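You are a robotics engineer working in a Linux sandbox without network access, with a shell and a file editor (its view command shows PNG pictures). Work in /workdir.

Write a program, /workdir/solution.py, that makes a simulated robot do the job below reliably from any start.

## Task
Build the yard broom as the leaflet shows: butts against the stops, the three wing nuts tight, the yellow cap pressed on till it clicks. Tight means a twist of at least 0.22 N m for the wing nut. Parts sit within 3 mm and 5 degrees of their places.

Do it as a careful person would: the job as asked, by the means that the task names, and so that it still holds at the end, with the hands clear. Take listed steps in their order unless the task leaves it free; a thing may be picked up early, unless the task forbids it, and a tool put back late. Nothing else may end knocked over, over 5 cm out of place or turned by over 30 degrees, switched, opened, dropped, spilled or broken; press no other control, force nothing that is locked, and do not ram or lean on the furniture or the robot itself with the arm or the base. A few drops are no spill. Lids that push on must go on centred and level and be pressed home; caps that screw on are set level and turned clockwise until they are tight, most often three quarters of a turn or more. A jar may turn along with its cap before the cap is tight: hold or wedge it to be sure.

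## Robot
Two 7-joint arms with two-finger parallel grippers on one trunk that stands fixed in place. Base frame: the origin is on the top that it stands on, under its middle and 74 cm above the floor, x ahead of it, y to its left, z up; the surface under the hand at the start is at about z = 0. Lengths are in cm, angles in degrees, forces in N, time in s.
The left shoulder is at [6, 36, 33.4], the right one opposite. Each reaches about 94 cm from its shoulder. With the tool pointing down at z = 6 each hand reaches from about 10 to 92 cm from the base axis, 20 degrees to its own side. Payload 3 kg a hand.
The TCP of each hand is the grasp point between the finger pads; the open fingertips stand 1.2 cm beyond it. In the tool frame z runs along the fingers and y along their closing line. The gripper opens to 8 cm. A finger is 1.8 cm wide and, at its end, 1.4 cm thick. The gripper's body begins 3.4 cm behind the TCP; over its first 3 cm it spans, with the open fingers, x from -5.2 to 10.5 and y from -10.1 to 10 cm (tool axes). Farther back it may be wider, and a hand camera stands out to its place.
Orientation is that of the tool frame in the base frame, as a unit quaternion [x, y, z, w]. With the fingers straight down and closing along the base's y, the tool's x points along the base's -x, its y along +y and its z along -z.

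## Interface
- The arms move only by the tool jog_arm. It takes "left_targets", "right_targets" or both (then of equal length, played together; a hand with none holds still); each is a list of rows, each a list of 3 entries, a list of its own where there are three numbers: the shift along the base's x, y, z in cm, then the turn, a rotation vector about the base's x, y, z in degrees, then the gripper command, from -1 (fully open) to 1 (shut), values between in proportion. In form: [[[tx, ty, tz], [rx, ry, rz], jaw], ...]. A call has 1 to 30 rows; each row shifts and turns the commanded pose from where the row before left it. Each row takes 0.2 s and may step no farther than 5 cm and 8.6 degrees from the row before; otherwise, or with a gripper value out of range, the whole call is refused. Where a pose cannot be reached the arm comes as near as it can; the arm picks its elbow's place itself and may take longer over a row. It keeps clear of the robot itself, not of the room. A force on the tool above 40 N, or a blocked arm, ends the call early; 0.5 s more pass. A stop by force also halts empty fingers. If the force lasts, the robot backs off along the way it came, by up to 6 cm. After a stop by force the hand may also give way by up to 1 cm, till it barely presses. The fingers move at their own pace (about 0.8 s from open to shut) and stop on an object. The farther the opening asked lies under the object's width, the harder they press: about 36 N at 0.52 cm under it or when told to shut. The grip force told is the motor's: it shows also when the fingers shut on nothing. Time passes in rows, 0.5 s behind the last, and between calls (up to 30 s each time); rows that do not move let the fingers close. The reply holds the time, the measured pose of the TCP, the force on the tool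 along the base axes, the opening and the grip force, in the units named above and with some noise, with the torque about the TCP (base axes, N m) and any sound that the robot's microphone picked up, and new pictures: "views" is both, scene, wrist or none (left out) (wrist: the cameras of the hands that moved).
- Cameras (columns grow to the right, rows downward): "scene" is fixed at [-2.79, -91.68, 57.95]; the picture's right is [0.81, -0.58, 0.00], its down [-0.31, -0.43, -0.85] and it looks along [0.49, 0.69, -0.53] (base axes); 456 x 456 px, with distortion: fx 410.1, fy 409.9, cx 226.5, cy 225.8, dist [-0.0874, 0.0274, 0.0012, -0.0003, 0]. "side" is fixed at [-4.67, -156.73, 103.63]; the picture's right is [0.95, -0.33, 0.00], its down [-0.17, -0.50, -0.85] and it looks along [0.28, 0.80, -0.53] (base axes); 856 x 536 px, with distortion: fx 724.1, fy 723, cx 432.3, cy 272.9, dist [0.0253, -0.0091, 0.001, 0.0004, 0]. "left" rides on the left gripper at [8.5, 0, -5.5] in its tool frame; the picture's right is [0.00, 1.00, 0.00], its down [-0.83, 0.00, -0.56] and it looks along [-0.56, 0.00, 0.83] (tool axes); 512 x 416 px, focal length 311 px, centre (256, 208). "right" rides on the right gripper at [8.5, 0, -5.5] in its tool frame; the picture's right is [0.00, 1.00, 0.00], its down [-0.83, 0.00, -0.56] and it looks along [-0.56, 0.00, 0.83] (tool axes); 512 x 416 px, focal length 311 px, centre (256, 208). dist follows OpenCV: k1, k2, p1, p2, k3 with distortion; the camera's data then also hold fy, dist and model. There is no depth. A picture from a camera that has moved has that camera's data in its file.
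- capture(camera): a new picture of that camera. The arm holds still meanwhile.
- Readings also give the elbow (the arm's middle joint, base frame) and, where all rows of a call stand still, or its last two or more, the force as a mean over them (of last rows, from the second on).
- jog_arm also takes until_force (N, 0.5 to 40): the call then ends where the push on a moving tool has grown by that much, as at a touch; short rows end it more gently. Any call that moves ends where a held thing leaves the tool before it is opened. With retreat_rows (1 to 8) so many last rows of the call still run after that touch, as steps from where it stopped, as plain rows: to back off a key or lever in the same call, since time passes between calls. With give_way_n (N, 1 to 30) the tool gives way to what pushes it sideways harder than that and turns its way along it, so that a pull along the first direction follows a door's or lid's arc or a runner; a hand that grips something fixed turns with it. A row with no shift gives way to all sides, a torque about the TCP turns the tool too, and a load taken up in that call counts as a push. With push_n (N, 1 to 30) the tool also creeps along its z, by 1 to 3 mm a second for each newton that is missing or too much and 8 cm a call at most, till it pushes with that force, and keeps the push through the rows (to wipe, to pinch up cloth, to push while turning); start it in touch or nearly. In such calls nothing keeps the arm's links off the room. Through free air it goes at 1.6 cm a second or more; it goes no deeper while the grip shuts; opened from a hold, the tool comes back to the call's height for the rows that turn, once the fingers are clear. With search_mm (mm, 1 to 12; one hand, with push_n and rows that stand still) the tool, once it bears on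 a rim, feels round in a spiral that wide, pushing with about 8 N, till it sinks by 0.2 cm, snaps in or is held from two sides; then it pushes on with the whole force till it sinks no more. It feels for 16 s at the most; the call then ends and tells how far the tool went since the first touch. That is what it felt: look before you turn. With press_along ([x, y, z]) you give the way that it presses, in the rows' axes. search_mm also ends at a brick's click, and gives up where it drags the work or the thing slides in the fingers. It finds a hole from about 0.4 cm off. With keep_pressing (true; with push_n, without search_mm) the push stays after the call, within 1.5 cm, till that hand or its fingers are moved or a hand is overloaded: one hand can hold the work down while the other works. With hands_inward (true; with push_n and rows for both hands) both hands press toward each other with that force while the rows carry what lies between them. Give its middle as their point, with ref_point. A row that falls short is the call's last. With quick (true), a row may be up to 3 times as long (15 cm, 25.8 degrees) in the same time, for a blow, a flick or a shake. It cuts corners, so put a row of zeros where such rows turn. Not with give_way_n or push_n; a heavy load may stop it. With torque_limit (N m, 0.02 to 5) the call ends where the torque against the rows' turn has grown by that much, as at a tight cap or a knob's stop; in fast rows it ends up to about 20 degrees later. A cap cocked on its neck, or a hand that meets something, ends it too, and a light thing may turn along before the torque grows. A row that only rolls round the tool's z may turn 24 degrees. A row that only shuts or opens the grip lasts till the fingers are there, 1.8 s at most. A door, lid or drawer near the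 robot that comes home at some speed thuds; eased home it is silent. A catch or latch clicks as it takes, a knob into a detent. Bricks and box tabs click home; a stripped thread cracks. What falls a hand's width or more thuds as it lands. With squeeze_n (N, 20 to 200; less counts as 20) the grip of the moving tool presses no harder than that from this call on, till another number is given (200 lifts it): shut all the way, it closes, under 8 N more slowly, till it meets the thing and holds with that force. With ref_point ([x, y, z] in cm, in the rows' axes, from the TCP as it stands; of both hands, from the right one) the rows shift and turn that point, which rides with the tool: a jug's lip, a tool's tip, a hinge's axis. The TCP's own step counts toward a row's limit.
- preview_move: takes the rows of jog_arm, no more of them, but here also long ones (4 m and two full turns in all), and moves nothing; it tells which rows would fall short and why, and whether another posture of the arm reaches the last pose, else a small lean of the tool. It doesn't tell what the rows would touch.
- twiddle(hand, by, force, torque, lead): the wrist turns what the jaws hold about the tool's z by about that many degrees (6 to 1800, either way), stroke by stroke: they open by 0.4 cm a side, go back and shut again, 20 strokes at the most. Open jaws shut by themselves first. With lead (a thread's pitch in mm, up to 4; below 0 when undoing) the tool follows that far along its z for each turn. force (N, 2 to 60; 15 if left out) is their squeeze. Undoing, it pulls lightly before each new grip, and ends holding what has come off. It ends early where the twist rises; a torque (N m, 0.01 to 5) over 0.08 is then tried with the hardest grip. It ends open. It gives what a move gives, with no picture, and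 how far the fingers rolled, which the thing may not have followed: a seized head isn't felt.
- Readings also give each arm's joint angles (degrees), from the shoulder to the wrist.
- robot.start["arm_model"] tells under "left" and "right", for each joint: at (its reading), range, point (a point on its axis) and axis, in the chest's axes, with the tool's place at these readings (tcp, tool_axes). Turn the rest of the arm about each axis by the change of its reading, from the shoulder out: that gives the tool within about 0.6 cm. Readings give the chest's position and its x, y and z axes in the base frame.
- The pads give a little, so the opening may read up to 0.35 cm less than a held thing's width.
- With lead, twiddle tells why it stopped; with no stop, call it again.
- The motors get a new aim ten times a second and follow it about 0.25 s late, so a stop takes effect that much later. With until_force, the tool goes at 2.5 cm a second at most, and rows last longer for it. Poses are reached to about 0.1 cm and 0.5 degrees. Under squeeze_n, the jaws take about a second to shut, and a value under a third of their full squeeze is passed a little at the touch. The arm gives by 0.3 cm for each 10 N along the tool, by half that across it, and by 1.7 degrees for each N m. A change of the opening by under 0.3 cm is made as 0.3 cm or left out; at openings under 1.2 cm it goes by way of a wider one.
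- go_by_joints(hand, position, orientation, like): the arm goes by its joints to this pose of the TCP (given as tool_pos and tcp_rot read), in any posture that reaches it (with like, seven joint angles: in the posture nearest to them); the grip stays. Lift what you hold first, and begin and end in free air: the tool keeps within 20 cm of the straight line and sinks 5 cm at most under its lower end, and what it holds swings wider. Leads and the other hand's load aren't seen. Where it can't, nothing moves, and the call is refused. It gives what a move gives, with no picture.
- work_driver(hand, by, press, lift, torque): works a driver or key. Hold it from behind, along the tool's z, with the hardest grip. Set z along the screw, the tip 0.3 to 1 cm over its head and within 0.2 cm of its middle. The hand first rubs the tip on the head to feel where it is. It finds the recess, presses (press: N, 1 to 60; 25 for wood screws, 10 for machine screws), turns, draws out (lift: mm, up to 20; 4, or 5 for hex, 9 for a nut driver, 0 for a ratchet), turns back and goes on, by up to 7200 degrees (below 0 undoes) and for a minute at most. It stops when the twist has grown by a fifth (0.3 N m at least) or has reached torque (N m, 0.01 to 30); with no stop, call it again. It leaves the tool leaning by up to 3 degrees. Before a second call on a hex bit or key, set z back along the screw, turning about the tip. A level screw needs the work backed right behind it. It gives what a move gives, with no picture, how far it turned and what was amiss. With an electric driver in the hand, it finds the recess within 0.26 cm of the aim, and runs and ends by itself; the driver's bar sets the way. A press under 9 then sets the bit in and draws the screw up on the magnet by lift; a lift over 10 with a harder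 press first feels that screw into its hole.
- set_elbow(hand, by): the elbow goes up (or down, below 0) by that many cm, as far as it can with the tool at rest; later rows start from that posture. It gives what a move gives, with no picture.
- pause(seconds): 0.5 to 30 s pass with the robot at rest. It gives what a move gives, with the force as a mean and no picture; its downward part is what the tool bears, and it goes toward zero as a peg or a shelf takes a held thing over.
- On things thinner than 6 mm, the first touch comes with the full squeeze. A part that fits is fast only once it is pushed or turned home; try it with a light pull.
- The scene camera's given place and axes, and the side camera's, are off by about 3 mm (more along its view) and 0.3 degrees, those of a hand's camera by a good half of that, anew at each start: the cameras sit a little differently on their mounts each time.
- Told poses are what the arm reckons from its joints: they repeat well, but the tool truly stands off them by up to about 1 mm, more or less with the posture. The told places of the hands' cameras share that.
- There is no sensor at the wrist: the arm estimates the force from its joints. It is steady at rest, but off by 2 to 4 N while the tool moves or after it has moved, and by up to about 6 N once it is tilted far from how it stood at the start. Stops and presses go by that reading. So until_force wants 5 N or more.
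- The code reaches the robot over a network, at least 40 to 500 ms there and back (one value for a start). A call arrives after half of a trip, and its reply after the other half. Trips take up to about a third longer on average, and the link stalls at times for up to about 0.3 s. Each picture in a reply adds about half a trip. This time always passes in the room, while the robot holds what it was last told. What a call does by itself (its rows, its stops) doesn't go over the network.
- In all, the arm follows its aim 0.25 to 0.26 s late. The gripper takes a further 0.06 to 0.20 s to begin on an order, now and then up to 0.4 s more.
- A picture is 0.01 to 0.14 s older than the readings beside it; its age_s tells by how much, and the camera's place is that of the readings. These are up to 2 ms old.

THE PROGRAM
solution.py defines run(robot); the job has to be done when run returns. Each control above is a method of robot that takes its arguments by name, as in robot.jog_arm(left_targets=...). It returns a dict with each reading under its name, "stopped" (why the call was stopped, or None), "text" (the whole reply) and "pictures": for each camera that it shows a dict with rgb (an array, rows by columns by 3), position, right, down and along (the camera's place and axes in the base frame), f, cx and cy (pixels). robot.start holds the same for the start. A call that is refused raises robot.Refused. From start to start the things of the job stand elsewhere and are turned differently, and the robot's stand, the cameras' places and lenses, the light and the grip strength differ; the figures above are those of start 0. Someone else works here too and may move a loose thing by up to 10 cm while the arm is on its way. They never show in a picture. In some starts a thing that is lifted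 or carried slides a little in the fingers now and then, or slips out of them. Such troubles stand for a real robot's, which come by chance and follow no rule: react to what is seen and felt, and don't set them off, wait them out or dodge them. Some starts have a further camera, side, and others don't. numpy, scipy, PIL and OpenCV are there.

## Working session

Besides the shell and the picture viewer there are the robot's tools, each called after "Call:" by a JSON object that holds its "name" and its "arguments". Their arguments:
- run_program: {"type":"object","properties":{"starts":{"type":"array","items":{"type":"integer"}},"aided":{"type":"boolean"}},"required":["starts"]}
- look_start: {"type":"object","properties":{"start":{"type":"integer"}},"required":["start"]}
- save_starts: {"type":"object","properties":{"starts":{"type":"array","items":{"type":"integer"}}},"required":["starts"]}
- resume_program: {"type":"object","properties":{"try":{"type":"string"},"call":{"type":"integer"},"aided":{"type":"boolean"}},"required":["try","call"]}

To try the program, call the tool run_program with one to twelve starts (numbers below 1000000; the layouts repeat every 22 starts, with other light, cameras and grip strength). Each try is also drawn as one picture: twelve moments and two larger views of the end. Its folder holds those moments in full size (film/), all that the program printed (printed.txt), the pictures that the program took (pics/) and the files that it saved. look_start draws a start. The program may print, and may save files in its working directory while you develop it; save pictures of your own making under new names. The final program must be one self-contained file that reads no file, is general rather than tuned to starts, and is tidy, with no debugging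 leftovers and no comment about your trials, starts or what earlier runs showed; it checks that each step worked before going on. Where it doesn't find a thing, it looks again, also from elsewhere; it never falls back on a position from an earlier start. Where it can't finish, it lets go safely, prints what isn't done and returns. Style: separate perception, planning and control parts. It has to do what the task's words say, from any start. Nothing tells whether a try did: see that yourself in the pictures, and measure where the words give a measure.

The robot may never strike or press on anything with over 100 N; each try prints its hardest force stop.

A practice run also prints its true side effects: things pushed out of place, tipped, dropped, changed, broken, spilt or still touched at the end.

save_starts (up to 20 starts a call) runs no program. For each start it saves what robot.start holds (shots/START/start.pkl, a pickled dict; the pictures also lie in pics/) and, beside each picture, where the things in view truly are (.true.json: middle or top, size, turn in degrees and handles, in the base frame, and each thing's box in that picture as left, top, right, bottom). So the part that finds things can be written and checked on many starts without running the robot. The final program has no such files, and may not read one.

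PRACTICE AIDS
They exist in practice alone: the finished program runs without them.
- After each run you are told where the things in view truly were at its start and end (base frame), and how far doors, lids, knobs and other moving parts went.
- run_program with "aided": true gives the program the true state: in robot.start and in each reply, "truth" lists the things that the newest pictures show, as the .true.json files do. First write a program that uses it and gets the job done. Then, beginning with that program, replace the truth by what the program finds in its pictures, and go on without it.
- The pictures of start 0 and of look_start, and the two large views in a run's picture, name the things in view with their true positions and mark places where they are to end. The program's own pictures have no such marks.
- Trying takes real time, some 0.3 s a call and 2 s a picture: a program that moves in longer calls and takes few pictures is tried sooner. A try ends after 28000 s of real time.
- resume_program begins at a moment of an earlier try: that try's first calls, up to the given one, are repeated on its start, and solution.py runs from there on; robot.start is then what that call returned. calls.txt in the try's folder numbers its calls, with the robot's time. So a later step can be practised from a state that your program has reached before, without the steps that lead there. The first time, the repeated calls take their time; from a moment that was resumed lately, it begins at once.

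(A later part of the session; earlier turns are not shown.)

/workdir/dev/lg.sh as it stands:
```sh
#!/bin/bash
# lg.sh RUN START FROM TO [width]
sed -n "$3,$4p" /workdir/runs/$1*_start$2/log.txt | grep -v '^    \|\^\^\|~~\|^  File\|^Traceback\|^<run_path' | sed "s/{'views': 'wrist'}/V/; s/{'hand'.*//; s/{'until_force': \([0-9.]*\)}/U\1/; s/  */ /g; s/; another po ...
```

```bash
cd /workdir && sed -n 520,1052p src/p40_plan.py
```

```text
    def __init__(self, arms):
        self.arms = arms
        self.parts = []
        self.fixtures = [Thing(ARM_BASE, Pose(arm.shoulder * (1, 1, 0))) for arm in arms]
        self.fixtures += [Thing(POLE, Pose()), Thing(WALL, Pose((87.5, 0, 0)))]
        self.site = self.planned = None
        self.barriers, self.refused, self.caution, self.dragging = {}, [], CAUTION, False

    def furnish(self, tray, leaflet, wall, tips):
        """Note the fixtures. The table beyond the bundles' tips is left to the other work."""
        self.parts = []
        self.fixtures[4:] = [Thing(TRAY, tray), Thing(LEAFLET, leaflet @ Pose(R=turn(-LEAFLET_LEAN * EY))),
                             Thing(WALL, Pose.flat(0, wall, 0, 90)), Thing(OTHER_WORK, Pose((tips - 3.5) * EY))]
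        for arm, other in zip(self.arms, self.arms[::-1]):
            arm.wall = wall
            arm.parking = self.parking_stance(arm)
            self.barriers[other] = arm.barrier(arm.parking)

    def all(self, kind):
        return [thing for thing in self.parts + self.fixtures if thing.kind is kind]

    def loose(self, kind):
        return [thing for thing in self.all(kind) if not thing.seat]

    def fitted(self, kind):
        return [thing for thing in self.all(kind) if thing.seat]

    def one(self, kind):
        return self.all(kind)[0]

    def head(self):
        """The part by which the broom's place is seen."""
        return (self.fitted(COVER) or self.all(SHELL))[0]

    def free_seats(self, kind):
        return [seat for seat in kind.seats
                if all(np.linalg.norm((seat.p - thing.seat.p)[:2]) > 1.0 for thing in self.fitted(kind))]

    def team(self):
        """The arm that works at the handle's end, and the one that works at the head meanwhile."""
        first = int(np.argmax(self.team_comforts(self.site.R[None], self.site.p[None])))
        return self.arms[first], self.arms[1 - first]

    def steadying(self, kind):
        """The arm and the grasp by which the broom can be held: by the cover's knob, the end of the handle, or the grip."""
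        arm, fixed = self.team()[kind is COVER], Obstacles(self.fixtures)
        grasps = (kind.grasps(self.site) if kind is not HANDLE else
                  [Grasp(tool_pose((x, 0, FINGERTIP - 0.65), yaw), 2 * SPIGOT_RADIUS, 3.6) for x in (29, 26, 23) for yaw in (180, 0)])
        for grasp in grasps:
            if self.allows(arm, self.site @ kind.seats[0] @ grasp.tool, grasp.opening, fixed):
                return arm, grasp._replace(peek=0.0)
        self.refused.clear()
        raise Trouble(f"the broom cannot be held by its {kind.name}")

    def straddling(self):
        """The arm and the grasp whose fingers stand either side of the handle. It leans back to leave room at the head."""
        arm, handle = self.team()[0], self.one(HANDLE)
        opening = 2 * SPIGOT_RADIUS + 1.1
        for (yaw, pitch), x in itertools.product(((180, 22), (0, -25), (180, 12), (180, 0), (0, 0)), (30, 27, 24)):
            tool = tool_pose((x, 0, lowest_corner(pitch) - 0.65), yaw, pitch)
            if self.allows(arm, handle.pose @ tool, opening, self.obstacles(handle)):
                return arm, Grasp(tool, 2 * SPIGOT_RADIUS, opening)
        return self.steadying(HANDLE)

    def way_back(self, slack):
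        """A slide by the cover's knob to where the broom was to be built, if it is this far off and that place is free."""
        ends, cover, fixed = np.outer((-30, 35), EX), self.one(COVER), Obstacles(self.fixtures)
        if (not cover.seat or np.linalg.norm(self.site(ends) - self.planned(ends), axis=1).max() < slack
                or self.in_the_way(moved(self.planned, balls(HEAD_ROOM.solids + FAN_ROOM.solids + LANE_ROOM.solids)), 0.0)):
            return None
        target = self.planned @ cover.seat
        picks = self.picks(cover, cover.pose, without=[thing for thing in self.parts if thing.seat])
        ways = [Transfer(cover, arm, grasp, target) for arm, grasp in picks
                if self.allows(arm, target @ grasp.tool, grasp.opening, fixed)]
        return min(ways, key=lambda way: way.grasp.cost, default=None)

    def swing_handle(self, angle):
        """The handle, with all that is on it, has been seen at this angle to the head."""
        swung = Pose.flat(*STUDS[2], angle) @ Pose(-STUDS[2])
        for thing in self.fitted(HANDLE) + self.fitted(GRIP) + self.fitted(CAP):
            self.correct(thing, self.site @ swung @ thing.kind.seats[0])

    def seat_at(self, kind, pose):
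        """The free seat, if any, into which a thing at this pose has fallen when its turn had come."""
        earlier = STEPS[:[step[0] for step in STEPS].index(kind)]
        if kind is SHELL or any(self.loose(step[0]) for step in earlier):
            return None
        if kind in (GRIP, CAP):
            return self.seat_on_handle(kind, pose)
        return next((seat for seat in self.free_seats(kind) if lies_at(kind, pose, self.site @ seat)), None)

    def seat_on_handle(self, kind, pose):
        """The seat of a grip or cap that is seen at this pose, if it has been started on the handle."""
        handle = self.one(HANDLE).pose
        ends = handle.inv()(pose(np.outer((0, GRIP_LENGTH if kind is GRIP else CAP_BODY), EX)))
        started = np.abs(ends[:, 1:]).max() < 1.2 and ends[:, 0].min() < HANDLE_LENGTH - 0.3
        return self.site.inv() @ handle @ Pose(ends[:, 0].min() * EX) if started else None

    def turners(self, seat):
        """The arms that can give a nut in this seat half a turn at a stroke, the one with most ease first."""
        fixed, spot = Obstacles(self.fixtures), self.site(seat.p + NUT_GRIP * EZ)
        arms = [arm for arm in self.arms if all(self.allows(arm, tool_pose(spot, arm.mid_yaw(spot) + yaw), WING_CLEARANCE, fixed)
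                                                for yaw in range(-90, 91, 30))]
        return sorted(arms, key=lambda arm: -min(arm.comfort(spot), 5.0))

    def team_comforts(self, axes, origins):
        """Per arm at the handle's end and per pose of the shell: how well within reach the work of both arms lies."""
        ends = [np.min([arm.comfort(axes @ (x * EX) + origins) for x in (27, 34, 41)], axis=0) + 1.5 for arm in self.arms]
        heads = [np.min([arm.comfort(axes @ stud + origins) for stud in STUDS], axis=0) + 1.0 for arm in self.arms]
        return np.minimum(ends, heads[::-1])

    def obstacles(self, *but, also=()):
        return Obstacles([thing for thing in [*self.parts, *self.fixtures, *also] if thing not in but])

    def rooms(self, kind):
        """The rooms that the broom comes to fill before a thing of this kind is fitted.

        Till the shell is in place, bundles may lie where the fan will be.
        """
        last = 0 if kind is BUNDLE and self.loose(SHELL) else [step[0] for step in STEPS].index(kind)
        return [Thing(room, self.site) for room in {room.name: room for _, _, room in STEPS[:last + 1]}.values()]

    def set_site(self, pose):
        """The shell is to lie here, or lies here with all that is fitted to it."""
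        self.site = pose
        for thing in self.parts:
            if thing.seat:
                thing.pose = pose @ thing.seat

    def correct(self, thing, pose):
        """A part of the broom has been seen at this pose; from now on it moves with the broom from there."""
        thing.pose, thing.seat = pose, self.site.inv() @ pose

    def floor(self, spot):
        """The height of what a small thing at this spot would lie on."""
        plates = ((self.one(TRAY), rectangle(*TRAY_HALF), TRAY_TOP), (self.one(COVER), OUTLINE, COVER_THICK))
        tops = [thing.pose.p[2] + top for thing, outline, top in plates if within(outline, thing.pose.inv()(spot))]
        if self.fitted(BUNDLE) and Obstacles(self.fitted(BUNDLE)).clearances(np.array([spot]))[0] < 0.5:
            tops.append(2.5)
        return max(tops, default=0.0)

    def floors(self, spot):
        """The heights on which a small thing near this spot may lie. A nut may have fallen on its stud."""
        on_stud = self.fitted(WASHER) and np.linalg.norm((self.site(STUDS) - spot)[:, :2], axis=1).min() < 1.5
        return {self.floor(spot + 1.5 * level(yaw)) for yaw in range(0, 360, 45)} | ({THREAD_START} if on_stud else set())

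    def over_fan(self, points):
        """Which of these points are over the bundles of the broom, or nearly. What falls between those is past reach."""
        local = self.site.inv()(points)
        return (np.abs(local[..., 0] + 21) < 16.5) & (np.abs(local[..., 1]) < 17)

    def vacant(self, points):
        """Which of these points lie on no known thing but the tray."""
        leaflet = self.one(LEAFLET)
        local = leaflet.pose.inv()(points * (1, 1, 0))
        known = Obstacles([t for t in self.parts + self.fixtures if not t.lost and t.kind not in (TRAY, LEAFLET)])
        return (known.clearances(points) > 0.7) & ((local[:, 0] < -0.5) | (np.abs(local[:, 1]) > LEAFLET_HALF + 2))

    def is_new(self, kind, pose):
        """Whether a thing at this pose is none of those of its kind whose places are known."""
        places = [(other.middle, other.pose.p) for other in self.all(kind) if not other.lost]
        if kind is BUNDLE:
            return all(np.linalg.norm(np.cross(np.subtract(ends, pose.p), pose.R[:, 0]), axis=1).max() > 1.2
                       or np.linalg.norm(ends[1] - pose.p) > 6.0 for ends in places)
        return all(np.linalg.norm((middle - pose(middle_of(kind)))[:2]) > 1.3 for middle, _ in places)

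    def in_the_way(self, body, margin):
        return Obstacles([thing for thing in self.parts if not thing.seat]).near(body, margin)

    def site_costs(self, axes, origins):
        """Per pose of the shell: how strained the arms are there, and how much must go by way of the table."""
        def comfort(point):
            return np.array([arm.comfort(axes @ point + origins) for arm in self.arms])

        knob, fan = KNOB_X * EX, [slot(number)(15 * EX) for number in (0, 7)]
        errands = [(self.one(BAR).middle, knob, 3.0), (self.one(COVER).pose(knob), knob, 1.5),
                   (self.one(HANDLE).pose(11 * EX), 12 * EX, 0.5)]
        errands += [(bundle.pose(15 * EX), np.mean(fan, axis=0), 0.7) for bundle in self.all(BUNDLE)]
        errands += [(washer.middle, stud, 0.7) for washer in self.all(WASHER) for stud in STUDS]
        costs = sum(cost * np.all(np.minimum(comfort(place), [[arm.comfort(source)] for arm in self.arms]) < 0.5, axis=0)
                    for source, place, cost in errands)
        alone = np.min([comfort(place).max(0) for place in (*fan, *STUDS, 12 * EX)], axis=0)
        together = self.team_comforts(axes, origins).max(0)
        return costs - 2 * np.minimum(alone, 3) - np.minimum(together, 3) + 50 * (np.minimum(alone, together) < 0)

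    def roomy_sites(self):
        """The axes and origins of the shell's poses at which the broom and the hands keep clear of the fixtures."""
        fixed, axes, origins = Obstacles(self.fixtures), [], []
        spots = GRID[(GRID[:, 0] > 20) & (GRID[:, 0] < 64) & (GRID[:, 1] % 2 == 0)]
        rooms = [(fixed.clearances(GRID, z), balls([solid._replace(high=(*solid.high[:2], solid.low[2]))
                                                    for room in kinds for solid in room.solids], 3.0))
                 for z, kinds in ((1.0, (TAIL_ROOM, TIPS_ROOM, LANE_ROOM, FAN_ROOM, HEAD_ROOM)), (7.0, (HAND_ROOM,)))]
        for yaw in range(2, 360, 4):
            free = spots
            for clearances, body in rooms:
                for points in np.array_split(moved(Pose.flat(0, 0, 0, yaw), body), 8):
                    free = free[np.all(clearances[grid_cells(free[:, None] + points[:, :2])] > 0.9, axis=1)]
            axes += [turn(yaw * EZ)] * len(free)
            origins += [(*spot, 0.0) for spot in free]
        return np.reshape(axes, (-1, 3, 3)), np.reshape(origins, (-1, 3))

    def likely_sites(self, count):
        """Poses for the shell, well apart, that leave room for the broom; each with its cost, best first."""
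        axes, origins = self.roomy_sites()
        costs = self.site_costs(axes, origins)
        loose = Obstacles([thing for thing in self.parts if thing.kind is not SHELL])
        head, rest = balls(HEAD_ROOM.solids, 2.5), balls(FAN_ROOM.solids + LANE_ROOM.solids + TAIL_ROOM.solids, 2.5)
        found, fixed, tail = [], Obstacles(self.fixtures), balls(TAIL_ROOM.solids, 3.0)
        for number in np.argsort(costs)[:min(1500, np.sum(costs < 40))]:
            pose = Pose(origins[number], axes[number])
            cost = sum(2.0 if thing.kind is BUNDLE else 1.0 for thing in loose.near(moved(pose, head), 1.0))
            cost += 1.5 * (3.0 - fixed.gaps(moved(pose, tail), 3.0).min())
            found.append((costs[number] + cost + 0.3 * len(loose.near(moved(pose, rest), 0.5)), pose))
        sites = []
        for cost, pose in sorted(found, key=lambda site: site[0]):
            if all(np.linalg.norm(pose(STUDS) - other(STUDS), axis=1).max() > 4.0 for _, other in sites):
                sites.append((cost, pose))
        return sites[:count]

    def rehearse(self, site):
        """Play the whole job through in thought; tell how much has to go by way of the table."""
        shop, cost = copy.copy(self), 0.0
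        shop.parts, shop.site = [copy.copy(thing) for thing in self.parts], site
        if not all([shop.steadying(HANDLE), shop.steadying(COVER), *(shop.team()[1] in shop.turners(s) for s in NUT.seats[::6])]):
            raise Trouble("the nuts are out of reach")
        for _ in range(MOST_MOVES):
            way = shop.next_move()
            if way is None:
                return cost
            way.thing.seat = way.seat
            way.thing.pose = way.target if way.seat else way.thing.kind.rest(way.target)
            cost += 0 if way.seat else 8.0 if way.grasp.opening == 0 else 3.0 if way.thing.kind in (WASHER, BAR) else 0.6
            if cost > 45:
                break
            log('   ', way.thing.kind.name, way.arm.side, 'IN' if way.seat else way.thing.middle[:2])
        raise Trouble("the plan leads nowhere")

    def choose_site(self):
        """The best of the first few likely sites at which the whole job can be done."""
        workable = []
        for cost, site in self.likely_sites(12):
            try:
                workable.append((cost + self.rehearse(site), site))
                log('site', fp(site), round(cost, 1), round(workable[-1][0], 1))
            except Trouble:
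                log('site', fp(site), round(cost, 1), sys.exc_info()[1])
                continue
            if len(workable) == 3:
                break
        if not workable:
            raise Trouble("there is no room to build the broom")
        self.site = self.planned = min(workable, key=lambda choice: choice[0])[1]

    def parking_stance(self, arm):
        """High up and drawn in, turned away from the other arm, as far as the wall lets hand and elbow."""
< truncated lines 256-312 >

    def parkings(self, thing, picks, takers):
        """Ways to set a thing down clear of all else and of the broom, best within reach of one of the takers."""
        others = self.obstacles(thing)
        room = np.min([others.clearances(GRID) - 1.6, Obstacles(self.rooms(thing.kind)).clearances(GRID) - 2.0,
                       GRID[:, 0] - 12.0, 78.0 - GRID[:, 0]], axis=0)
        spots = GRID[(room > 0) & np.all(GRID % 2 == 0, axis=1)]
        spots = np.column_stack([spots, np.zeros(len(spots))])
        reach = np.minimum(np.max([arm.comfort(spots) for arm in takers], axis=0), np.linalg.norm(spots, axis=1) - 20)
        base = np.linalg.norm(spots - thing.middle, axis=1) / 10 - np.minimum(reach, 0) * 2 - np.minimum(reach, 8) / 3
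        body, choices = balls(thing.kind.solids, 2.5), []
        for number, (arm, grasp) in enumerate(picks[:12]):
            for spin in range(-180, 180, 15):
                tool = tool_pose((0, 0, 0), arm.stance(thing.pose @ grasp.tool)[3] + spin, grasp.put)
                target = tool @ grasp.tool.inv()
                height = 0.08 - min(lowest(moved(target, body)), -lowest_corner(grasp.put))
                target = target.shifted(height * EZ - target(middle_of(thing.kind)) * (1, 1, 0))
                tool, footprint = target @ grasp.tool, moved(target, body)
                need = footprint[:, 3] + 6.0 * (footprint[:, 2] > 6)
                spare = np.min(room[grid_cells(spots[:, None, :2] + footprint[:, :2])] - need, axis=1)
                free = spots[spare > 0]
                if not len(free):
                    continue
                stances = arm.stance(tool) + np.column_stack([free, np.zeros_like(free)])
                ease = np.minimum(arm.eases(stances), arm.eases(raised(stances, LIFT)))
                costs = ((base - np.minimum(spare, 5.0 if thing.kind is NUT else 2.5))[spare > 0] + grasp.cost + number / 4
                         + abs(spin) / 60 - np.minimum(ease, 4) / 2 + 1000 * (ease <= 0))
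                for rank in range(8):
                    best = np.argmin(costs)
                    if costs[best] < 500:
                        choices.append((costs[best] + rank, arm, grasp, target.shifted(free[best])))
                    costs[np.linalg.norm(free - free[best], axis=1) < 5.0] += 1000
        for _, arm, grasp, target in sorted(choices, key=lambda choice: choice[0]):
            if self.allows(arm, target @ grasp.tool, grasp.opening, others):
                yield Transfer(thing, arm, grasp, target)

    def side_step(self, thing, seats=None):
        """A move of a thing to where it can be fitted from, or at least nearer to that; None if there is none.

        Without seats it must go in any case, and any place will do from which it can be taken again.
        """
        wanted, rooms = seats or self.free_seats(thing.kind), self.rooms(thing.kind)
        takers = self.fitters(thing, wanted) or self.arms
        picks = sorted(self.picks(thing, thing.pose), key=lambda pick: self.effort(Transfer(thing, *pick, thing.pose)))

        def merit(pose):
            if any(self.fittings(thing, self.picks(thing, pose, exact=True, also=rooms), wanted)):
                return 3
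            retakes = self.picks(thing, pose, also=rooms, under=LAST_RESORT + 1)
            arms = [arm for arm, grasp in retakes if grasp.cost < LAST_RESORT]
            return bool(arms) + any(arm in takers for arm in arms) or 0.5 * bool(retakes)

        best = (merit(thing.pose) if seats else 0, None)
        for count, way in enumerate(itertools.islice(self.parkings(thing, picks, takers) if picks else (), 150)):
            best = max(best, (merit(thing.kind.rest(way.target)), way), key=lambda choice: choice[0])
            if best[0] == 3 or best[1] and (count > 60 or way.grasp.cost >= LAST_RESORT and best[0] == 2):
                break
        return best[1]

    def drag(self, thing):
        """A pull of a thing, under the shut fingers, to where it can be taken or has more room; None if there is none."""
        others, body, middle = self.obstacles(thing), thing.body, thing.middle
        gaps = others.gaps(body, 2.0)
        top = np.max((body[:, 2] + body[:, 3])[np.linalg.norm((body[:, :3] - middle)[:, :2], axis=1) < 1.6])
        tools = [tool_pose((*middle[:2], top), yaw, pitch) @ Pose((ahead, aside, -FINGERTIP))
                 for ahead, pitch in ((0, 0), (0.9, -20), (-0.9, 20), (0.85, 0), (-0.85, 0)) for aside in (0, 0.8, -0.8)
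                 for yaw in thing.pose.yaw + np.arange(90, 450, 15)]
        touches = [(arm, tool) for tool in tools for arm in self.arms if self.allows(arm, tool, 0.0, others)]
        merits = []
        for yaw, length in itertools.product(thing.pose.yaw + np.arange(0, 360, 30), (2.0, 4.0, 7.0)) if touches else ():
            shift = length * level(yaw)
            steps = [body + (*share * shift, 0) for share in np.linspace(0.2, 1, 5)]
            if np.all(others.gaps(np.vstack(steps), 2.0) > np.minimum(gaps, 0.2) - 0.15):
                costs = [grasp.cost for _, grasp in self.picks(thing, thing.pose.shifted(shift))]
                merits.append((np.sum(others.gaps(steps[-1], 2.0) - gaps) + 10 - min(costs, default=60) / 6 - length / 5, shift))
        for merit, shift in sorted(merits, key=lambda choice: -choice[0]):
            for arm, tool in touches[:24] if merit > 0 else ():
                if all(self.allows(arm, tool.shifted(share * shift), 0.0, others) for share in (0.5, 1)):
                    return Transfer(thing, arm, Grasp(thing.pose.inv() @ tool, 0.0, 0.0, touch=True), thing.pose.shifted(shift))

    def rolling(self, handle):
        """A stroke of the shut fingers across the handle that rolls it on to its next flat side; None if there is no room."""
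        others = self.obstacles(handle)
        for yaw, x, aside, arm in itertools.product((0, 180, 90, -90), (14, 11.5, 17), (QUARTER_ROLL, -QUARTER_ROLL), self.arms):
            tool, shift = tool_pose((x, -aside / 4, HANDLE_RADIUS + FINGERTIP), yaw), aside * handle.pose.R[:, 1]
            if (not any(others.near(handle.body + (*share * shift, 0), 0.1) for share in (0.3, 0.6))
                    and all(self.allows(arm, (handle.pose @ tool).shifted(share * shift), 0.0, others) for share in (0, 1))):
                return Transfer(handle, arm, Grasp(tool, 0.0, 0.0, touch=True), handle.pose.shifted(shift))
        return None

    def make_way(self, things, seats=None):
        """A side step of one of these things or, failing that, of a thing that keeps the hands from one; at last a drag."""
        blockers = (other for thing in things for other in self.parts if other is not thing and not other.seat
                    and len(self.picks(thing, thing.pose, without=[other])) > len(self.picks(thing, thing.pose)))
        stuck = [thing for thing in things if self.dragging and not self.picks(thing, thing.pose)]
        neighbours = (other for thing in stuck for other in self.in_the_way(thing.body, 2.0) if other is not thing)
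        for way in itertools.chain((self.side_step(thing, seats) for thing in things), map(self.side_step, blockers),
                                   map(self.drag, itertools.chain(stuck, neighbours))):
            if way:
                return way
        raise Trouble(f"the {things[0].kind.name} cannot be moved")

    def next_bundle(self):
        """A move toward filling the groove that has least in its way, best with a bundle that is in the way."""
        body = balls(BUNDLE.solids)
        blocked = {seat: self.in_the_way(moved(self.site @ seat, body), 2.0) for seat in self.free_seats(BUNDLE)}
        seat = min(blocked, key=lambda s: len(blocked[s]) - 0.9 * any(thing.kind is BUNDLE for thing in blocked[s]))
        bundles = sorted([thing for thing in blocked[seat] if thing.kind is BUNDLE] or self.loose(BUNDLE),
                         key=lambda bundle: -sum(bundle in things for things in blocked.values()))
        if any(thing is not bundles[0] for thing in blocked[seat]):
            return self.make_way([t for t in blocked[seat] if t.kind is not BUNDLE] or bundles[::-1])
        ways = (way for bundle in bundles for way in self.deliveries(bundle, [seat]))
        return next(ways, None) or self.make_way(bundles, [seat])

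    def hemmed_in(self):
        """The parts that can be taken now, but not once the broom has grown beside them."""
        for thing in self.parts:
            rooms = self.rooms(thing.kind) if thing.kind in (WASHER, NUT, GRIP, CAP) else self.rooms(SHELL)
            if (thing.kind is not SHELL and Obstacles(rooms).near(thing.body, 10.0) and self.picks(thing, thing.pose)
                    and not self.picks(thing, thing.pose, also=rooms)):
                yield thing

    def next_part(self, kind, room):
        """A move toward filling the seat of this kind that the fewest loose parts can get to."""
        blockers = [t for t in self.in_the_way(moved(self.site, balls(room.solids)), 1.0) if t.kind is not kind]
        if blockers:
            return self.make_way(blockers)
        if kind is HANDLE and abs(self.one(HANDLE).roll) > MOST_ROLL:
            return self.rolling(self.one(HANDLE)) or self.make_way(self.loose(HANDLE))
        if kind is SHELL:
            for way in filter(None, map(self.side_step, self.hemmed_in())):
                return way
        groups = [list(seats) for _, seats in itertools.groupby(self.free_seats(kind), lambda seat: tuple(seat.p))]
        seats, ways = min(((seats, [way for thing in self.loose(kind) for way in self.deliveries(thing, seats)])
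                           for seats in groups), key=lambda choice: len({way.thing for way in choice[1]}))
        if not ways:
            return self.make_way(self.loose(kind), seats)
        return min(ways, key=self.effort)

    def next_move(self):
        """The transfer that the job calls for next; None when all is fitted. The means grow bolder till there is one."""
        for self.caution, self.dragging in ((CAUTION, False), (DARING, False), (DARING, True)):
            try:
                return self.plan_move()
            except Trouble:
                if self.dragging:
                    self.refused.clear()
                    raise

    def plan_move(self):
        """A standing grip is laid down early, lest it be knocked over; else the leaflet sets the order."""
        grip = self.one(GRIP)
        if is_upright(grip.pose, 0) and self.picks(grip, grip.pose, under=LAST_RESORT):
            way = self.side_step(grip)
            if way and way.grasp.cost < LAST_RESORT:
                return way
        for kind, _, room in STEPS:
            if self.loose(kind):
                return self.next_bundle() if kind is BUNDLE else self.next_part(kind, room)
        return None

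    def routes(self, arm, start, goal, opening, load, obstacles, barrier):
        """Ways from one stance to another, clear of the obstacles and the other arm: up, across, by a hub if need be, down.

        A way may come as near to a thing as its ends do. A tool that leans far may be righted before it rises.
        A small load goes round the bundles rather than over them.
        """
        bodies = ([] if load is None else [load]) + [gripper_balls(round(opening, 1))]
        first_gap, last_gap = (gap_between(arm.bulk(end), barrier) - 0.3 for end in (start, goal))
        leeway = min(CAUTION, first_gap, max(last_gap, DARING - 1.0))
        margins = [np.minimum(obstacles.gaps(moved(stance_pose(start), body), 0.9),
                              np.maximum(obstacles.gaps(moved(stance_pose(goal), body), 0.9), 0.1)) - 0.1 for body in bodies]
        floors = [min(lowest(moved(stance_pose(start), body)) - 0.1, 0.5) for body in bodies]
        arm_margins = obstacles.arm_gaps(arm, start) * 1.1

        def clear(stances):
            stances = np.vstack([between(a, b, 2.5, 6.0) for a, b in zip([start, *stances], stances)])
            if (arm.ease(stances) < min(0.0, arm.ease(start) - 1.0) or not arm.passes(stances, barrier, leeway)
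                    or np.any(obstacles.arm_gaps(arm, stances) < arm_margins)):
                return False
            axes = stance_axes(stances)
            for body, margin, floor in zip(bodies, margins, floors):
                points = (body[:, :3] @ axes.transpose(0, 2, 1) + stances[:, None, :3]).reshape(-1, 3)
                swept = np.column_stack([points, np.tile(body[:, 3], len(stances))])
                if (lowest(swept) < floor or np.any(obstacles.gaps(swept, 0.9) < margin)
                        or body is load and gap_between(swept, barrier[:len(arm.HAND_BULK)]) < 2.0):
                    return False
            return True

        def cost(way):
            spots = np.array(way)[:, :3]
            weights = 1 + 6 * self.over_fan(np.linspace(spots[:-1], spots[1:], 12)).mean(0) if small else 1
            return 3 * len(way) + np.sum(weights * np.linalg.norm(np.diff(spots[:, :2], axis=0), axis=1))

        small = load is not None and np.ptp(load[:, :3], axis=0).max() < CAP_LENGTH and self.fitted(BUNDLE)
        first, last = (end * (1, 1, 1, 1, 0, 0) for end in (start, goal))
        crossings = [[start, goal], [start, first, last, goal]]
        for x, y in itertools.product(range(30, 62, 6), range(-48, 84, 8)):
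            turns = [np.array([x, y, 0, yaw, 0, 0]) for yaw in (start[3], (start[3] + goal[3]) / 2, goal[3])]
            crossings += [[start, turns[1], goal], [start, *turns[::2], goal], [start, first, *turns[::2], last, goal]]
        rises = {0, 3, 7, 12, 20, 30, abs(start[2] - goal[2])}
        choices = [(min(rise, 14) + rise / 10 + length, rise, way)
                   for way, length in zip(crossings, map(cost, crossings)) for rise in rises]
        for _, rise, way in sorted(choices, key=lambda choice: choice[0])[:900]:
            way = np.array(way)
            way[:, 2] = np.maximum(way[:, 2], min(start[2], goal[2]) + rise)
            righted = [[first, way[0] * (1, 1, 1, 1, 0, 0), *way[1:]]] * int(abs(start[4]) > 25)
            yield from ([*stances, goal] for stances in filter(clear, [way, *righted]))

    def lookouts(self):
        """Spots from over which the whole of the work's part of the table can be seen."""
        first, last = self.one(OTHER_WORK).pose.p[1] + 12, self.all(WALL)[-1].pose.p[1] - 18
        return np.array(list(itertools.product((30, 54), np.linspace(first, last, 5))))

    def viewpoints(self, arm, eye, near):
        """Stances that put the hand camera at this place, looking down; those like a given stance first."""
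        tools = [tool_pose(eye, near[3] + yaw, -20) @ Pose(-CAMERA_MOUNT.p) for yaw in range(0, 360, 20)]
        obstacles = self.obstacles()
        stances = [arm.stance(tool) for tool in tools
                   if self.allows(arm, tool, 8.0, obstacles) and not obstacles.near(moved(tool, gripper_balls(8.0)), 1.5)]
        return sorted(stances, key=lambda s: abs(s[3] - near[3]) / 30 - min(arm.ease(s), 4.0))
```

```bash
cd /workdir && sed -n 773,833p src/p40_plan.py
```

```text
    def parking_stance(self, arm):
        """High up and drawn in, turned away from the other arm, as far as the wall lets hand and elbow."""
        walls, pinch = Obstacles(self.all(WALL)), np.clip(27 - arm.wall + arm.shoulder[1], 0, 10)
        for yaw in np.sign(arm.shoulder[1]) * np.arange(50, -31, -10):
            stance = np.r_[arm.shoulder[:2] + (32 + pinch) * level(yaw)[:2], 42 - 0.6 * pinch, yaw, 0, 0]
            if not walls.near(moved(stance_pose(stance), gripper_balls(8.0)), 6.0):
                break
        return stance

    def allows(self, arm, tool, opening, obstacles, peek=0.0):
        """Whether the arm can come down to this tool pose from above."""
        if tool.R[2, 2] > -0.3 or np.linalg.norm((tool.p - arm.shoulder)[:2]) > 90:
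            return False
        stance, hand = arm.stance(tool), gripper_balls(round(opening, 1))
        body, above = moved(tool, hand), [backed(stance, HOVER), backed(stance, HOVER, peek)]
        way = np.array([stance, raised(stance, LIFT), *above])
        return (lowest(body) > -0.05 and arm.ease(way) > 0 and not obstacles.near(body, 0.1)
                and not any(other is arm and np.all(np.abs(stance - failed) < (2, 2, 10, 12, 5, 5)) for other, failed in self.refused)
                and not obstacles.arm_gaps(arm, way).any() and arm.passes(way, self.barriers[arm], self.caution)
                and not any(obstacles.near(moved(stance_pose(up), hand), 0.9) for up in above))

    def failures_at(self, spot):
        return sum(np.linalg.norm((stance[:3] - spot)[:2]) < 1.5 for _, stance in self.refused)

    def picks(self, thing, pose, exact=False, without=(), also=(), under=np.inf):
        """The arms and grasps, under a cost, by which a thing at this pose can be taken, were some things gone or others there."""
        obstacles = self.obstacles(thing, *without, also=also)
        askew = thing.kind not in (GRIP, CAP) and not is_level(pose) or thing.kind in (GRIP, CAP) and abs(pose.R[2, 0]) > 0.09
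        if exact and askew or obstacles.pin(moved(pose, balls(thing.kind.solids))):
            return []
        if isinstance(pose, Spot):
            grasps = [] if exact or self.failures_at(pose.p) > 1 else blind_grasps(thing.kind, pose, obstacles)
        else:
            grasps = thing.kind.grasps(pose)
        grasps = [grasp._replace(peek=grasp.peek * exact) for grasp in grasps if grasp.cost < under and (grasp.exact or not exact)]
        return [(arm, grasp) for grasp in grasps for arm in self.arms
                if self.allows(arm, pose @ grasp.tool, grasp.opening, obstacles, grasp.peek)
                and not obstacles.near(moved(pose @ grasp.tool, gripper_balls(round(grasp.width, 1))), 0.0)]

    def effort(self, way):
        """What a transfer costs: a poor grasp, much turning, a strained arm."""
        start, goal = (way.arm.stance(end @ way.grasp.tool) for end in (way.thing.pose, way.target))
        return way.grasp.cost + abs(goal[3] - start[3]) / 60 - min(way.arm.ease([start, goal]), 6.0)

    def fittings(self, thing, picks, seats):
        """The transfers by which these picks go on into these seats."""
        fixed = Obstacles(self.fixtures)
        arms = self.turners(seats[0]) if thing.kind is NUT else self.team()[:1] if thing.kind in (GRIP, CAP) else self.arms
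        return (Transfer(thing, arm, grasp, self.site @ seat, seat) for arm, grasp in picks if arm in arms
                for seat in seats if self.allows(arm, self.site @ seat @ grasp.tool, grasp.opening, fixed))

    def fitters(self, thing, seats):
        """The arms that can put a thing in one of these seats."""
        grasps = [grasp for grasp in thing.kind.grasps(self.site @ seats[0]) if grasp.exact]
        return [arm for arm in self.arms if any(self.fittings(thing, [(arm, grasp) for grasp in grasps], seats))]

    def deliveries(self, thing, seats):
        """The ways to bring a thing to one of these seats, best first."""
        return sorted(self.fittings(thing, self.picks(thing, thing.pose, exact=True), seats), key=self.effort)

    def parkings(self, thing, picks, takers):
```

```bash
cd /workdir && for s in 90 93; do echo "=== $s"; n=$(grep -n "^TROUBLE" runs/048_start$s/log.txt | tail -10 | head -1 | cut -d: -f1); bash dev/lg.sh 048 $s $((n-22)) $((n+50)) 190; done
```

```text
=== 90
NEXT washer left IN [ 50.15 29.57 2.8 -178.64 -0. 0. ] [ 20.73 9.87 4.4 -100.2 -0. 0. ] (20.73,9.87,3.50 y79.8 t0.0,0.0)
 #576 780.6 go_by_joints L0 [30.99 7.99 11.78] [169.8 -0.3 -0.8] F[ 1.5 -0.8 1.1] Mz0.03 w3.78 e-0 
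 #577 781.8 L3 [35.38 15.23 11.08] [173.6 0. -0.3] F[ 0. -0.4 -0.1] Mz0.05 w3.39 e-0 
 #578 783.1 L3 [41.89 25.95 10.2 ] [179.7 -0.2 -0.1] F[ 1.1 -0.6 -0.9] Mz0.02 w3.39 e-0 
 #579 784.1 L2 [44.16 29.6 9.75] [-178.9 -0.2 -0.1] F[ 1. -0.7 0.7] Mz0.1 w3.39 e-0 
 #580 784.9 L1 [44.16 29.58 9.76] [-178.9 -0.2 -0.1] F[ 1. -0.8 0.8] Mz0.11 w3.39 e-0 V 
refit washer (50.15,29.57,1.90 y1.4 t0.0,0.0) -> (50.22,29.45,1.90 y1.4 t0.0,0.0) 0.85 0.85
 #581 786.3 L3 [50.21 29.55 5.88] [-178.4 0.5 0.1] F[-0.2 -0.3 0.1] Mz0.0 w3.39 e-2 
 #582 787.9 L5 [50.15 29.6 5.72] [-178.4 -0.3 -0.1] F[0.6 0.4 0.3] Mz0.06 w3.39 e-2 
 #583 790.2 L9 [50.11 29.61 2.88] [-178.4 -0.3 -0.1] F[ 1.4 -0.7 -0.3] Mz0.08 w3.39 e-2 U8.0 
 #584 791.2 L1 [50.11 29.62 2.88] [-178.4 -0.3 -0.1] F[ 1.3 -0.8 -0.1] Mz0.08 w1.96 e-2 
width 1.96 expected 2.16
 #585 792.6 L4 [50.08 29.62 9.92] [-178.4 -0.3 -0.1] F[ 1.1 -1.8 -0.2] Mz-0.05 w1.96 e-1 
 #587 794.0 L3 [50.06 29.65 19.87] [-178.4 -0.3 -0.1] F[-1.1 0.6 -0.1] Mz-0.04 w1.96 e1 
 #588 795.1 L3 [50.1 29.64 29.93] [-178.4 -0.2 -0.1] F[ 0.9 -0.4 0.1] Mz-0.11 w1.96 e2 
 #589 796.4 L3 [41.2 24.97 29.87] [178.5 -0.2 0.1] F[-1.4 0.8 -0.8] Mz0.06 w1.96 e2 
 #590 797.6 L3 [32.28 20.41 29.92] [175.6 -0.2 -0.2] F[ 1.3 1.5 -0.9] Mz-0.05 w1.96 e-0 
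 #591 798.8 L3 [23.34 15.75 29.92] [173. -0.2 0.1] F[ 0.9 1. -0.5] Mz0.05 w1.96 e-5 
 #592 800.1 L3 [14.51 11.13 29.93] [169.7 0.1 0. ] F[-0.2 -1. -0.4] Mz0.04 w1.96 e-10 
 #593 801.4 L3 [14.55 11.14 20.41] [169.8 -0. 0. ] F[-0.5 0. -0.6] Mz0.09 w1.96 e-22 
 #594 805.3 go_by_joints L0 [14.52 11.1 20.43] [170. 0.1 0.2] F[ 0.7 -0.2 -1.1] Mz0.16 w1.96 e22 
 #595 806.1 L3 [14.54 11.17 18.74] [169.6 -0.1 -0.4] F[-0.2 -0.5 -0.2] Mz0.13 w1.96 e25 
TROUBLE the left arm was held up: out of reach
 #596 806.9 L1 [14.54 11.18 18.74] [169.4 0. -0.3] F[-0.2 -0.4 -0.3] Mz0.13 w1.96 e25 
 #597 807.7 R1 [ 26.61 -60.41 42.08] [-49.5 0.2 -0.2] F[-0.8 0.5 -0.7] Mz0.07 w7.99 e3 
 #598 808.4 R1 [ 26.61 -60.41 42.08] [-49.5 0.2 -0.2] F[-0.6 0.3 -0.5] Mz0.07 w7.99 e3 
 #599 preview ['left'] ["row 2, 3, 4, 5 (row 2: meet the robot's body; short by 20.5 cm and 6.0 degrees;AP)"]
 #600 preview ['left'] ["row 2, 3, 4, 5 (row 2: meet the robot's body; short by 31.6 cm and 6.0 degrees;AP)"]
 #601 preview ['left'] ["row 2, 3, 4, 5 (row 2: meet the robot's body; short by 20.3 cm and 6.0 degrees;AP)"]
 #602 preview ['left'] ["row 2, 3, 4, 5 (row 2: meet the robot's body; short by 18.5 cm and 5.0 degrees;AP)"]
 #603 preview ['left'] ["row 2, 3, 4, 5 (row 2: meet the robot's body; short by 23.7 cm and 6.0 degrees;AP)"]
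 #604 preview ['left'] ["row 2, 3, 4, 5 (row 2: meet the robot's body; short by 36.9 cm and 6.0 degrees;AP)"]
 #605 preview ['left'] ["row 3, 4, 5, 6, 7 (row 3: meet the robot's body; short by 20.5 cm and 6.0 degrees;AP)"]
 #606 preview ['left'] ["row 2, 3, 4, 5, 6 (row 2: meet the robot's body; short by 31.6 cm and 0.0 degrees;AP)"]
TROUBLE the left hand has no clear way
=== 93
 #589 766.2 L3 [35.24 13.22 11.15] [-78.3 0.2 -0.1] F[ 0. -0.4 0.1] Mz0.12 w3.38 e-0 
 #590 767.4 L3 [37.65 15.77 10.62] [-101.8 0.4 -0.2] F[-0.8 -1.3 0.6] Mz-0.01 w3.38 e-0 
 #591 768.6 L3 [39.92 18.51 10.53] [-124.9 0. -0.2] F[-0.2 -1.2 0.6] Mz0.21 w3.38 e0 
 #592 769.8 L3 [42.35 20.96 10.15] [-148.6 0.5 0.1] F[ 0.3 -1.9 1.4] Mz0.1 w3.38 e0 
 #593 771.1 L3 [44.66 23.66 9.91] [-172.2 -0.2 0. ] F[-0.6 -0.1 0.4] Mz0.12 w3.38 e0 
 #594 772.0 L2 [45.43 24.52 9.82] [-179.7 -0.3 0. ] F[-0.1 -1.5 0.8] Mz-0.01 w3.38 e0 
 #595 772.8 L1 [45.43 24.51 9.82] [-179.7 -0.3 0. ] F[ 0. -1.5 0.9] Mz0.0 w3.38 e0 V 
refit washer (51.54,24.41,1.90 y0.1 t0.0,0.0) -> (51.73,24.47,1.90 y0.1 t0.0,0.0) 0.83 0.81
 #596 774.1 L3 [51.64 24.54 5.74] [179.9 0.5 0.2] F[0.1 0.2 1.2] Mz0.02 w3.38 e0 
 #597 776.5 L9 [51.61 24.56 2.83] [179.9 0.3 0.2] F[-0.1 0.7 1.2] Mz0.22 w3.38 e0 U8.0 
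 #598 777.7 L1 [51.62 24.56 2.84] [179.9 0.3 0.2] F[0. 0.8 1.3] Mz0.22 w1.96 e0 
width 1.96 expected 2.16
 #599 779.0 L4 [51.53 24.56 9.79] [179.9 0.5 0.2] F[ 1.2 0.1 -1. ] Mz0.03 w1.96 e0 
 #601 780.4 L3 [51.54 24.55 18.84] [179.9 0.5 0.2] F[-0.7 0. 0.3] Mz0.06 w1.96 e0 
 #602 781.6 L3 [45.54 22.19 21.8 ] [177.5 0.1 -0.2] F[1.8 0.7 0.9] Mz-0.03 w1.96 e-1 
 #603 782.8 L3 [36.46 18.57 21.72] [173.1 0.3 0.1] F[ 0.4 -0.2 0.9] Mz0.04 w1.96 e-2 
 #604 784.0 L3 [27.6 14.97 21.8 ] [169.2 -0. 0.1] F[ 1.3 -0.2 -1.7] Mz0.16 w1.96 e-5 
 #605 785.2 L3 [18.38 11.4 21.81] [165.3 0.5 0.1] F[1.4 1.1 1. ] Mz0.07 w1.96 e-9 
 #606 786.0 go_by_joints L0 [18.42 11.36 21.81] [165.3 0.5 0.1] F[0.4 0.5 0.9] Mz-0.02 w1.96 e-9 
 #607 787.2 L3 [15.44 10.22 16.29] [163.9 -0. 0.3] F[ 0.6 -0.1 0. ] Mz-0.09 w1.96 e-19 
 #608 791.4 go_by_joints L0 [15.4 10.2 16.25] [163.9 -0.2 0.4] F[ 0.4 -0.5 1.4] Mz0.01 w1.96 e20 
 #609 792.2 L2 [15.5 10.26 15.67] [163.9 -0.2 0.4] F[0.6 0. 2.3] Mz0.12 w1.96 e20 
TROUBLE the left arm was held up: out of reach
 #610 793.0 L1 [15.5 10.25 15.68] [163.9 -0.2 0.4] F[0.7 0. 2.4] Mz0.12 w1.96 e20 
 #611 793.8 R1 [ 26.58 -60.67 41.94] [-50.1 0.1 0.6] F[ 0.2 -0.9 -0.6] Mz0.02 w7.99 e3 
 #612 794.6 R1 [ 26.58 -60.67 41.93] [-50.1 0.1 0.6] F[ 0.2 -0.9 -0.7] Mz0.03 w7.99 e3 
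 #613 preview ['left'] ["row 2, 3, 4 (row 2: meet the robot's body; short by 39.3 cm and 16.0 degrees;AP)"]
 #614 preview ['left'] ["row 2, 3, 4, 5 (row 2: meet the robot's body; short by 16.6 cm and 8.0 degrees;AP)"]
 #615 preview ['left'] ["row 2, 3, 4, 5 (row 2: meet the robot's body; short by 35.7 cm and 8.0 degrees;AP)"]
 #617 796.3 L3 [21.34 11.9 14.07] [166.4 -0.2 -0. ] F[-0.8 -0.4 0.5] Mz0.24 w1.96 e17 
 #618 797.4 go_by_joints L0 [21.35 11.9 14.08] [166.3 -0.1 -0.1] F[-0.3 0.2 1.4] Mz0.23 w1.96 e13 
 #619 799.3 L3 [29.94 14.38 11.42] [169.8 -0.5 0.2] F[ 0.2 -0.6 0.4] Mz-0.14 w1.96 e10 
 #620 802.8 go_by_joints L0 [29.96 14.4 11.46] [169.8 -0.5 -0. ] F[-0.2 0.3 1.4] Mz0.13 w1.96 e1 
 #621 803.9 L3 [38.47 17.49 9.75] [173.1 -0. 0.3] F[-1.7 -0.7 0.8] Mz0.08 w1.96 e-0 
 #622 805.1 L3 [46.39 21.73 9.8 ] [177.6 0.2 0. ] F[-0.7 0. 0.9] Mz0.06 w1.96 e-1 
 #623 806.3 L3 [51.68 24.53 9.79] [-179.9 -0.5 -0.2] F[ 0. 0.3 -0.3] Mz-0.09 w1.96 e-2 
 #624 807.7 L3 [51.58 24.49 4.31] [-179.9 0.3 0.1] F[0.1 1. 0.7] Mz0.08 w1.96 e-3 
 #625 810.2 L8 [51.57 24.57 2.84] [-179.9 0.3 -0. ] F[0.9 0.4 0.9] Mz0.24 w1.96 e-3 U6.0 stopped in row 8 (left hand): the force on the tool changed by as much as was asked; the commanded po
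 #626 811.2 L1 [51.57 24.57 2.83] [-179.9 0.3 -0. ] F[0.9 0.4 0.6] Mz0.23 w3.35 e-3 
 #627 812.5 L4 [51.6 24.51 9.82] [-179.9 0.3 -0. ] F[ 0.1 1.6 -0.3] Mz0.15 w3.35 e-2 
```

```bash
cd /workdir && for s in 98; do echo "=== $s"; grep -n "^TROUBLE\|^NEXT\|^ASKEW\|^tight" runs/048_start$s/log.txt | tail -24 | cut -c1-150; n=$(grep -n "^TROUBLE" runs/048_start$s/log.txt | tail -10 | head -1 | cut -d: -f1); bash dev/lg.sh 048 $s $((n-32)) $((n+30)) 190; sed -n "$n,$((n+24))p" runs/048_start$s/log.txt | grep "File"; done
```

```text
=== 98
1216:NEXT wing nut left aside [57.49  3.32  1.52 54.41 20.    0.  ] [ 54.42  42.19   2.18  24.41 -48.    -0.  ] (54.31,42.14,0.30 y-65.6 t-0.0,22.0)
1254:NEXT wing nut left IN [ 54.76  42.45   1.35 -60.74  -0.     0.  ] [  44.35   -6.74    4.85 -109.84   -0.      0.  ] (44.35,-6.74,3.50 y-109.8 t0.
1313:NEXT wing nut right aside [43.53  9.71  2.32 92.44 20.    0.  ] [ 20.31  12.34   2.18  47.44 -48.     0.  ] (20.23,12.25,0.30 y-42.6 t0.0,22.0)
1337:NEXT wing nut right IN [ 20.56  12.64   1.35 139.29  -0.     0.  ] [32.6  -0.64  4.85 68.96 -0.    0.  ] (32.60,-0.64,3.50 y-111.0 t0.0,0.0)
1407:ASKEW -0.8283975141987128
1425:TROUBLE the right hand has no clear way
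1473:ASKEW -0.9254156321031246
1491:TROUBLE the right hand has no clear way
1539:ASKEW -0.6940927003689978
1557:TROUBLE the right hand has no clear way
1605:ASKEW -0.9014796251537973
1624:TROUBLE the broom cannot be held by its handle
1670:ASKEW -0.7341840931088655
1688:TROUBLE the right hand has no clear way
1736:ASKEW -0.8768021266257335
1754:TROUBLE the right hand has no clear way
1802:ASKEW -0.9174152595021496
1821:TROUBLE the right hand has no clear way
1869:ASKEW -0.8956740404973402
1888:TROUBLE the broom cannot be held by its handle
1927:ASKEW -0.7660951016216302
1945:TROUBLE the right hand has no clear way
1993:ASKEW -0.7181928731107519
2011:TROUBLE the right hand has no clear way
 #1113 1756.4 R1 [32.61 -0.67 5.05] [-171.7 -0.1 -0.1] F[ 0.2 -1.1 2.3] Mz-0.12 w1.32 e-2 
 #1114 1760.2 R12 [32.6 -0.68 5.02] [ 8. -0.1 0. ] F[ 0.4 -1.6 -0.4] Mz-0.1 w1.32 e6 {'torque_limit': 0.35} 
 #1115 1763.9 R9 [32.58 -0.64 5.07] [-172. -0.2 0.4] F[ 0.9 -1.2 2.2] Mz0.0 w4.62 e-2 
 #1116 1764.7 R1 [32.61 -0.67 5.09] [-172. 0.2 -0.4] F[ 0.9 -1.5 2.5] Mz0.06 w4.62 e-2 
 #1117 1766.0 R1 [32.62 -0.67 5.08] [-172. 0.2 -0.4] F[ 1. -1. 2.5] Mz0.05 w1.32 e-2 
 #1118 1769.9 R12 [32.62 -0.69 5.05] [ 8.1 0.2 -0.2] F[ 0.2 -1.3 1.8] Mz-0.13 w1.32 e6 {'torque_limit': 0.35} 
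 #1119 1771.9 R1 [32.62 -0.69 5.13] [ 8.1 0.2 -0.4] F[ 0.2 -2.1 1.7] Mz-0.1 w4.62 e6 
 #1120 1773.4 R4 [32.61 -0.74 12.07] [ 8.1 0.2 -0.4] F[ 0.1 -1.2 0.9] Mz-0.14 w4.62 e3 
== checkpoint p23 at call 1120
cpu 195 wall 60
 #1122 1775.6 go_by_joints R0 [32.64 -0.76 12.07] [ 8.1 0.3 -0.3] F[-0.9 -1.4 1.7] Mz-0.08 w4.62 e0 
 #1123 1777.5 R6 [36.95 7. 25.93] [ 28.3 -20.1 0.1] F[ 0. -0.9 1.7] Mz-0.12 w8.01 e0 
 #1124 1778.4 R1 [36.99 7.05 25.95] [ 28.2 -20. 0.2] F[ 0.3 -1.4 1.7] Mz-0.16 w8.01 e0 V 
refit cover (33.05,-4.72,2.80 y99.5 t0.0,0.0) -> (33.05,-4.92,2.80 y98.5 t0.0,0.1) 1.0 1.0
ASKEW -0.8283975141987128
 #1126 1782.8 R17 [ 26.58 -60.38 41.93] [-49.9 -0.3 -0.4] F[-0.3 0.6 1.4] Mz-0.09 w8.01 e-20 
 #1127 1784.8 go_by_joints R0 [ 26.56 -60.37 41.9 ] [-49.9 -0.4 -0.4] F[ 0. -0.4 3.2] Mz-0.03 w8.01 e-5 
 #1129 1786.4 L3 [35.79 42.42 39.59] [4.2 0. 0.1] F[1.9 1.8 0.1] Mz-0.16 w3.84 e3 
 #1130 1787.7 L3 [35.6 35.41 35.65] [-20.1 0.1 0.1] F[2.1 0.2 2.4] Mz-0.23 w3.84 e2 
 #1131 1789.0 L3 [35.24 28.51 32. ] [-43.8 -0.6 -0.4] F[ 1.3 0.2 -0.4] Mz0.11 w3.84 e1 
 #1132 1790.2 L3 [34.91 21.54 28.16] [-67.8 0.4 -0.3] F[ 1.1 -0.1 0.7] Mz0.16 w3.84 e0 
 #1133 1791.5 L3 [34.57 14.54 24.44] [-91.6 -0.2 -0. ] F[0.3 0.6 0.8] Mz-0.12 w3.84 e-0 
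 #1134 1792.8 L3 [34.3 7.64 20.56] [-115.4 0. -0.2] F[0.2 0.9 0.8] Mz-0.1 w3.84 e-0 
 #1135 1794.1 L3 [33.93 0.62 16.85] [-139.8 0.3 -0.2] F[-0.5 0.3 1.4] Mz0.0 w3.84 e-0 
 #1136 1795.4 L3 [33.72 -6.25 13.01] [-163.3 -0.2 0.1] F[2.5 0.5 0.4] Mz0.17 w3.84 e1 
 #1137 1796.5 L2 [33.59 -8.63 11.78] [-171.5 0.1 0.1] F[1.5 1.8 0.7] Mz0.01 w3.84 e1 
 #1138 1797.4 L1 [33.6 -8.62 11.78] [-171.4 0.1 0.1] F[1.4 1.8 0.5] Mz0.01 w3.84 e1 V 
refit cover (33.05,-4.92,2.80 y98.5 t0.0,0.0) -> (33.30,-5.06,2.75 y98.4 t0.2,-0.1) 0.97 1.0
 #1139 1798.6 L2 [33.78 -8.82 7.71] [-171.9 -0. -0.2] F[0.4 0.1 0.8] Mz-0.06 w3.84 e2 
 #1140 1801.1 L9 [33.84 -8.8 4.76] [-171.9 -0. -0.1] F[ 0.6 -0.2 1.2] Mz0.0 w3.84 e2 U8.0 
 #1141 1802.2 L1 [33.84 -8.8 4.77] [-171.7 -0. -0.1] F[0.6 0. 1.7] Mz0.02 w1.98 e2 
width 1.98 expected 2.0
TROUBLE the right hand has no clear way
 #1142 1804.5 L1 [33.84 -8.8 4.77] [-171.7 -0. -0.1] F[0.5 0.1 1.7] Mz0.03 w1.98 e2 
  File "solution.py", line 3053, in work
  File "solution.py", line 3162, in limited
  File "solution.py", line 3014, in advance
  File "solution.py", line 2857, in tighten
  File "solution.py", line 2830, in straighten
  File "solution.py", line 2788, in hold_broom
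  File "solution.py", line 2404, in seize
  File "solution.py", line 2372, in reach_for
  File "solution.py", line 2234, in bring
```

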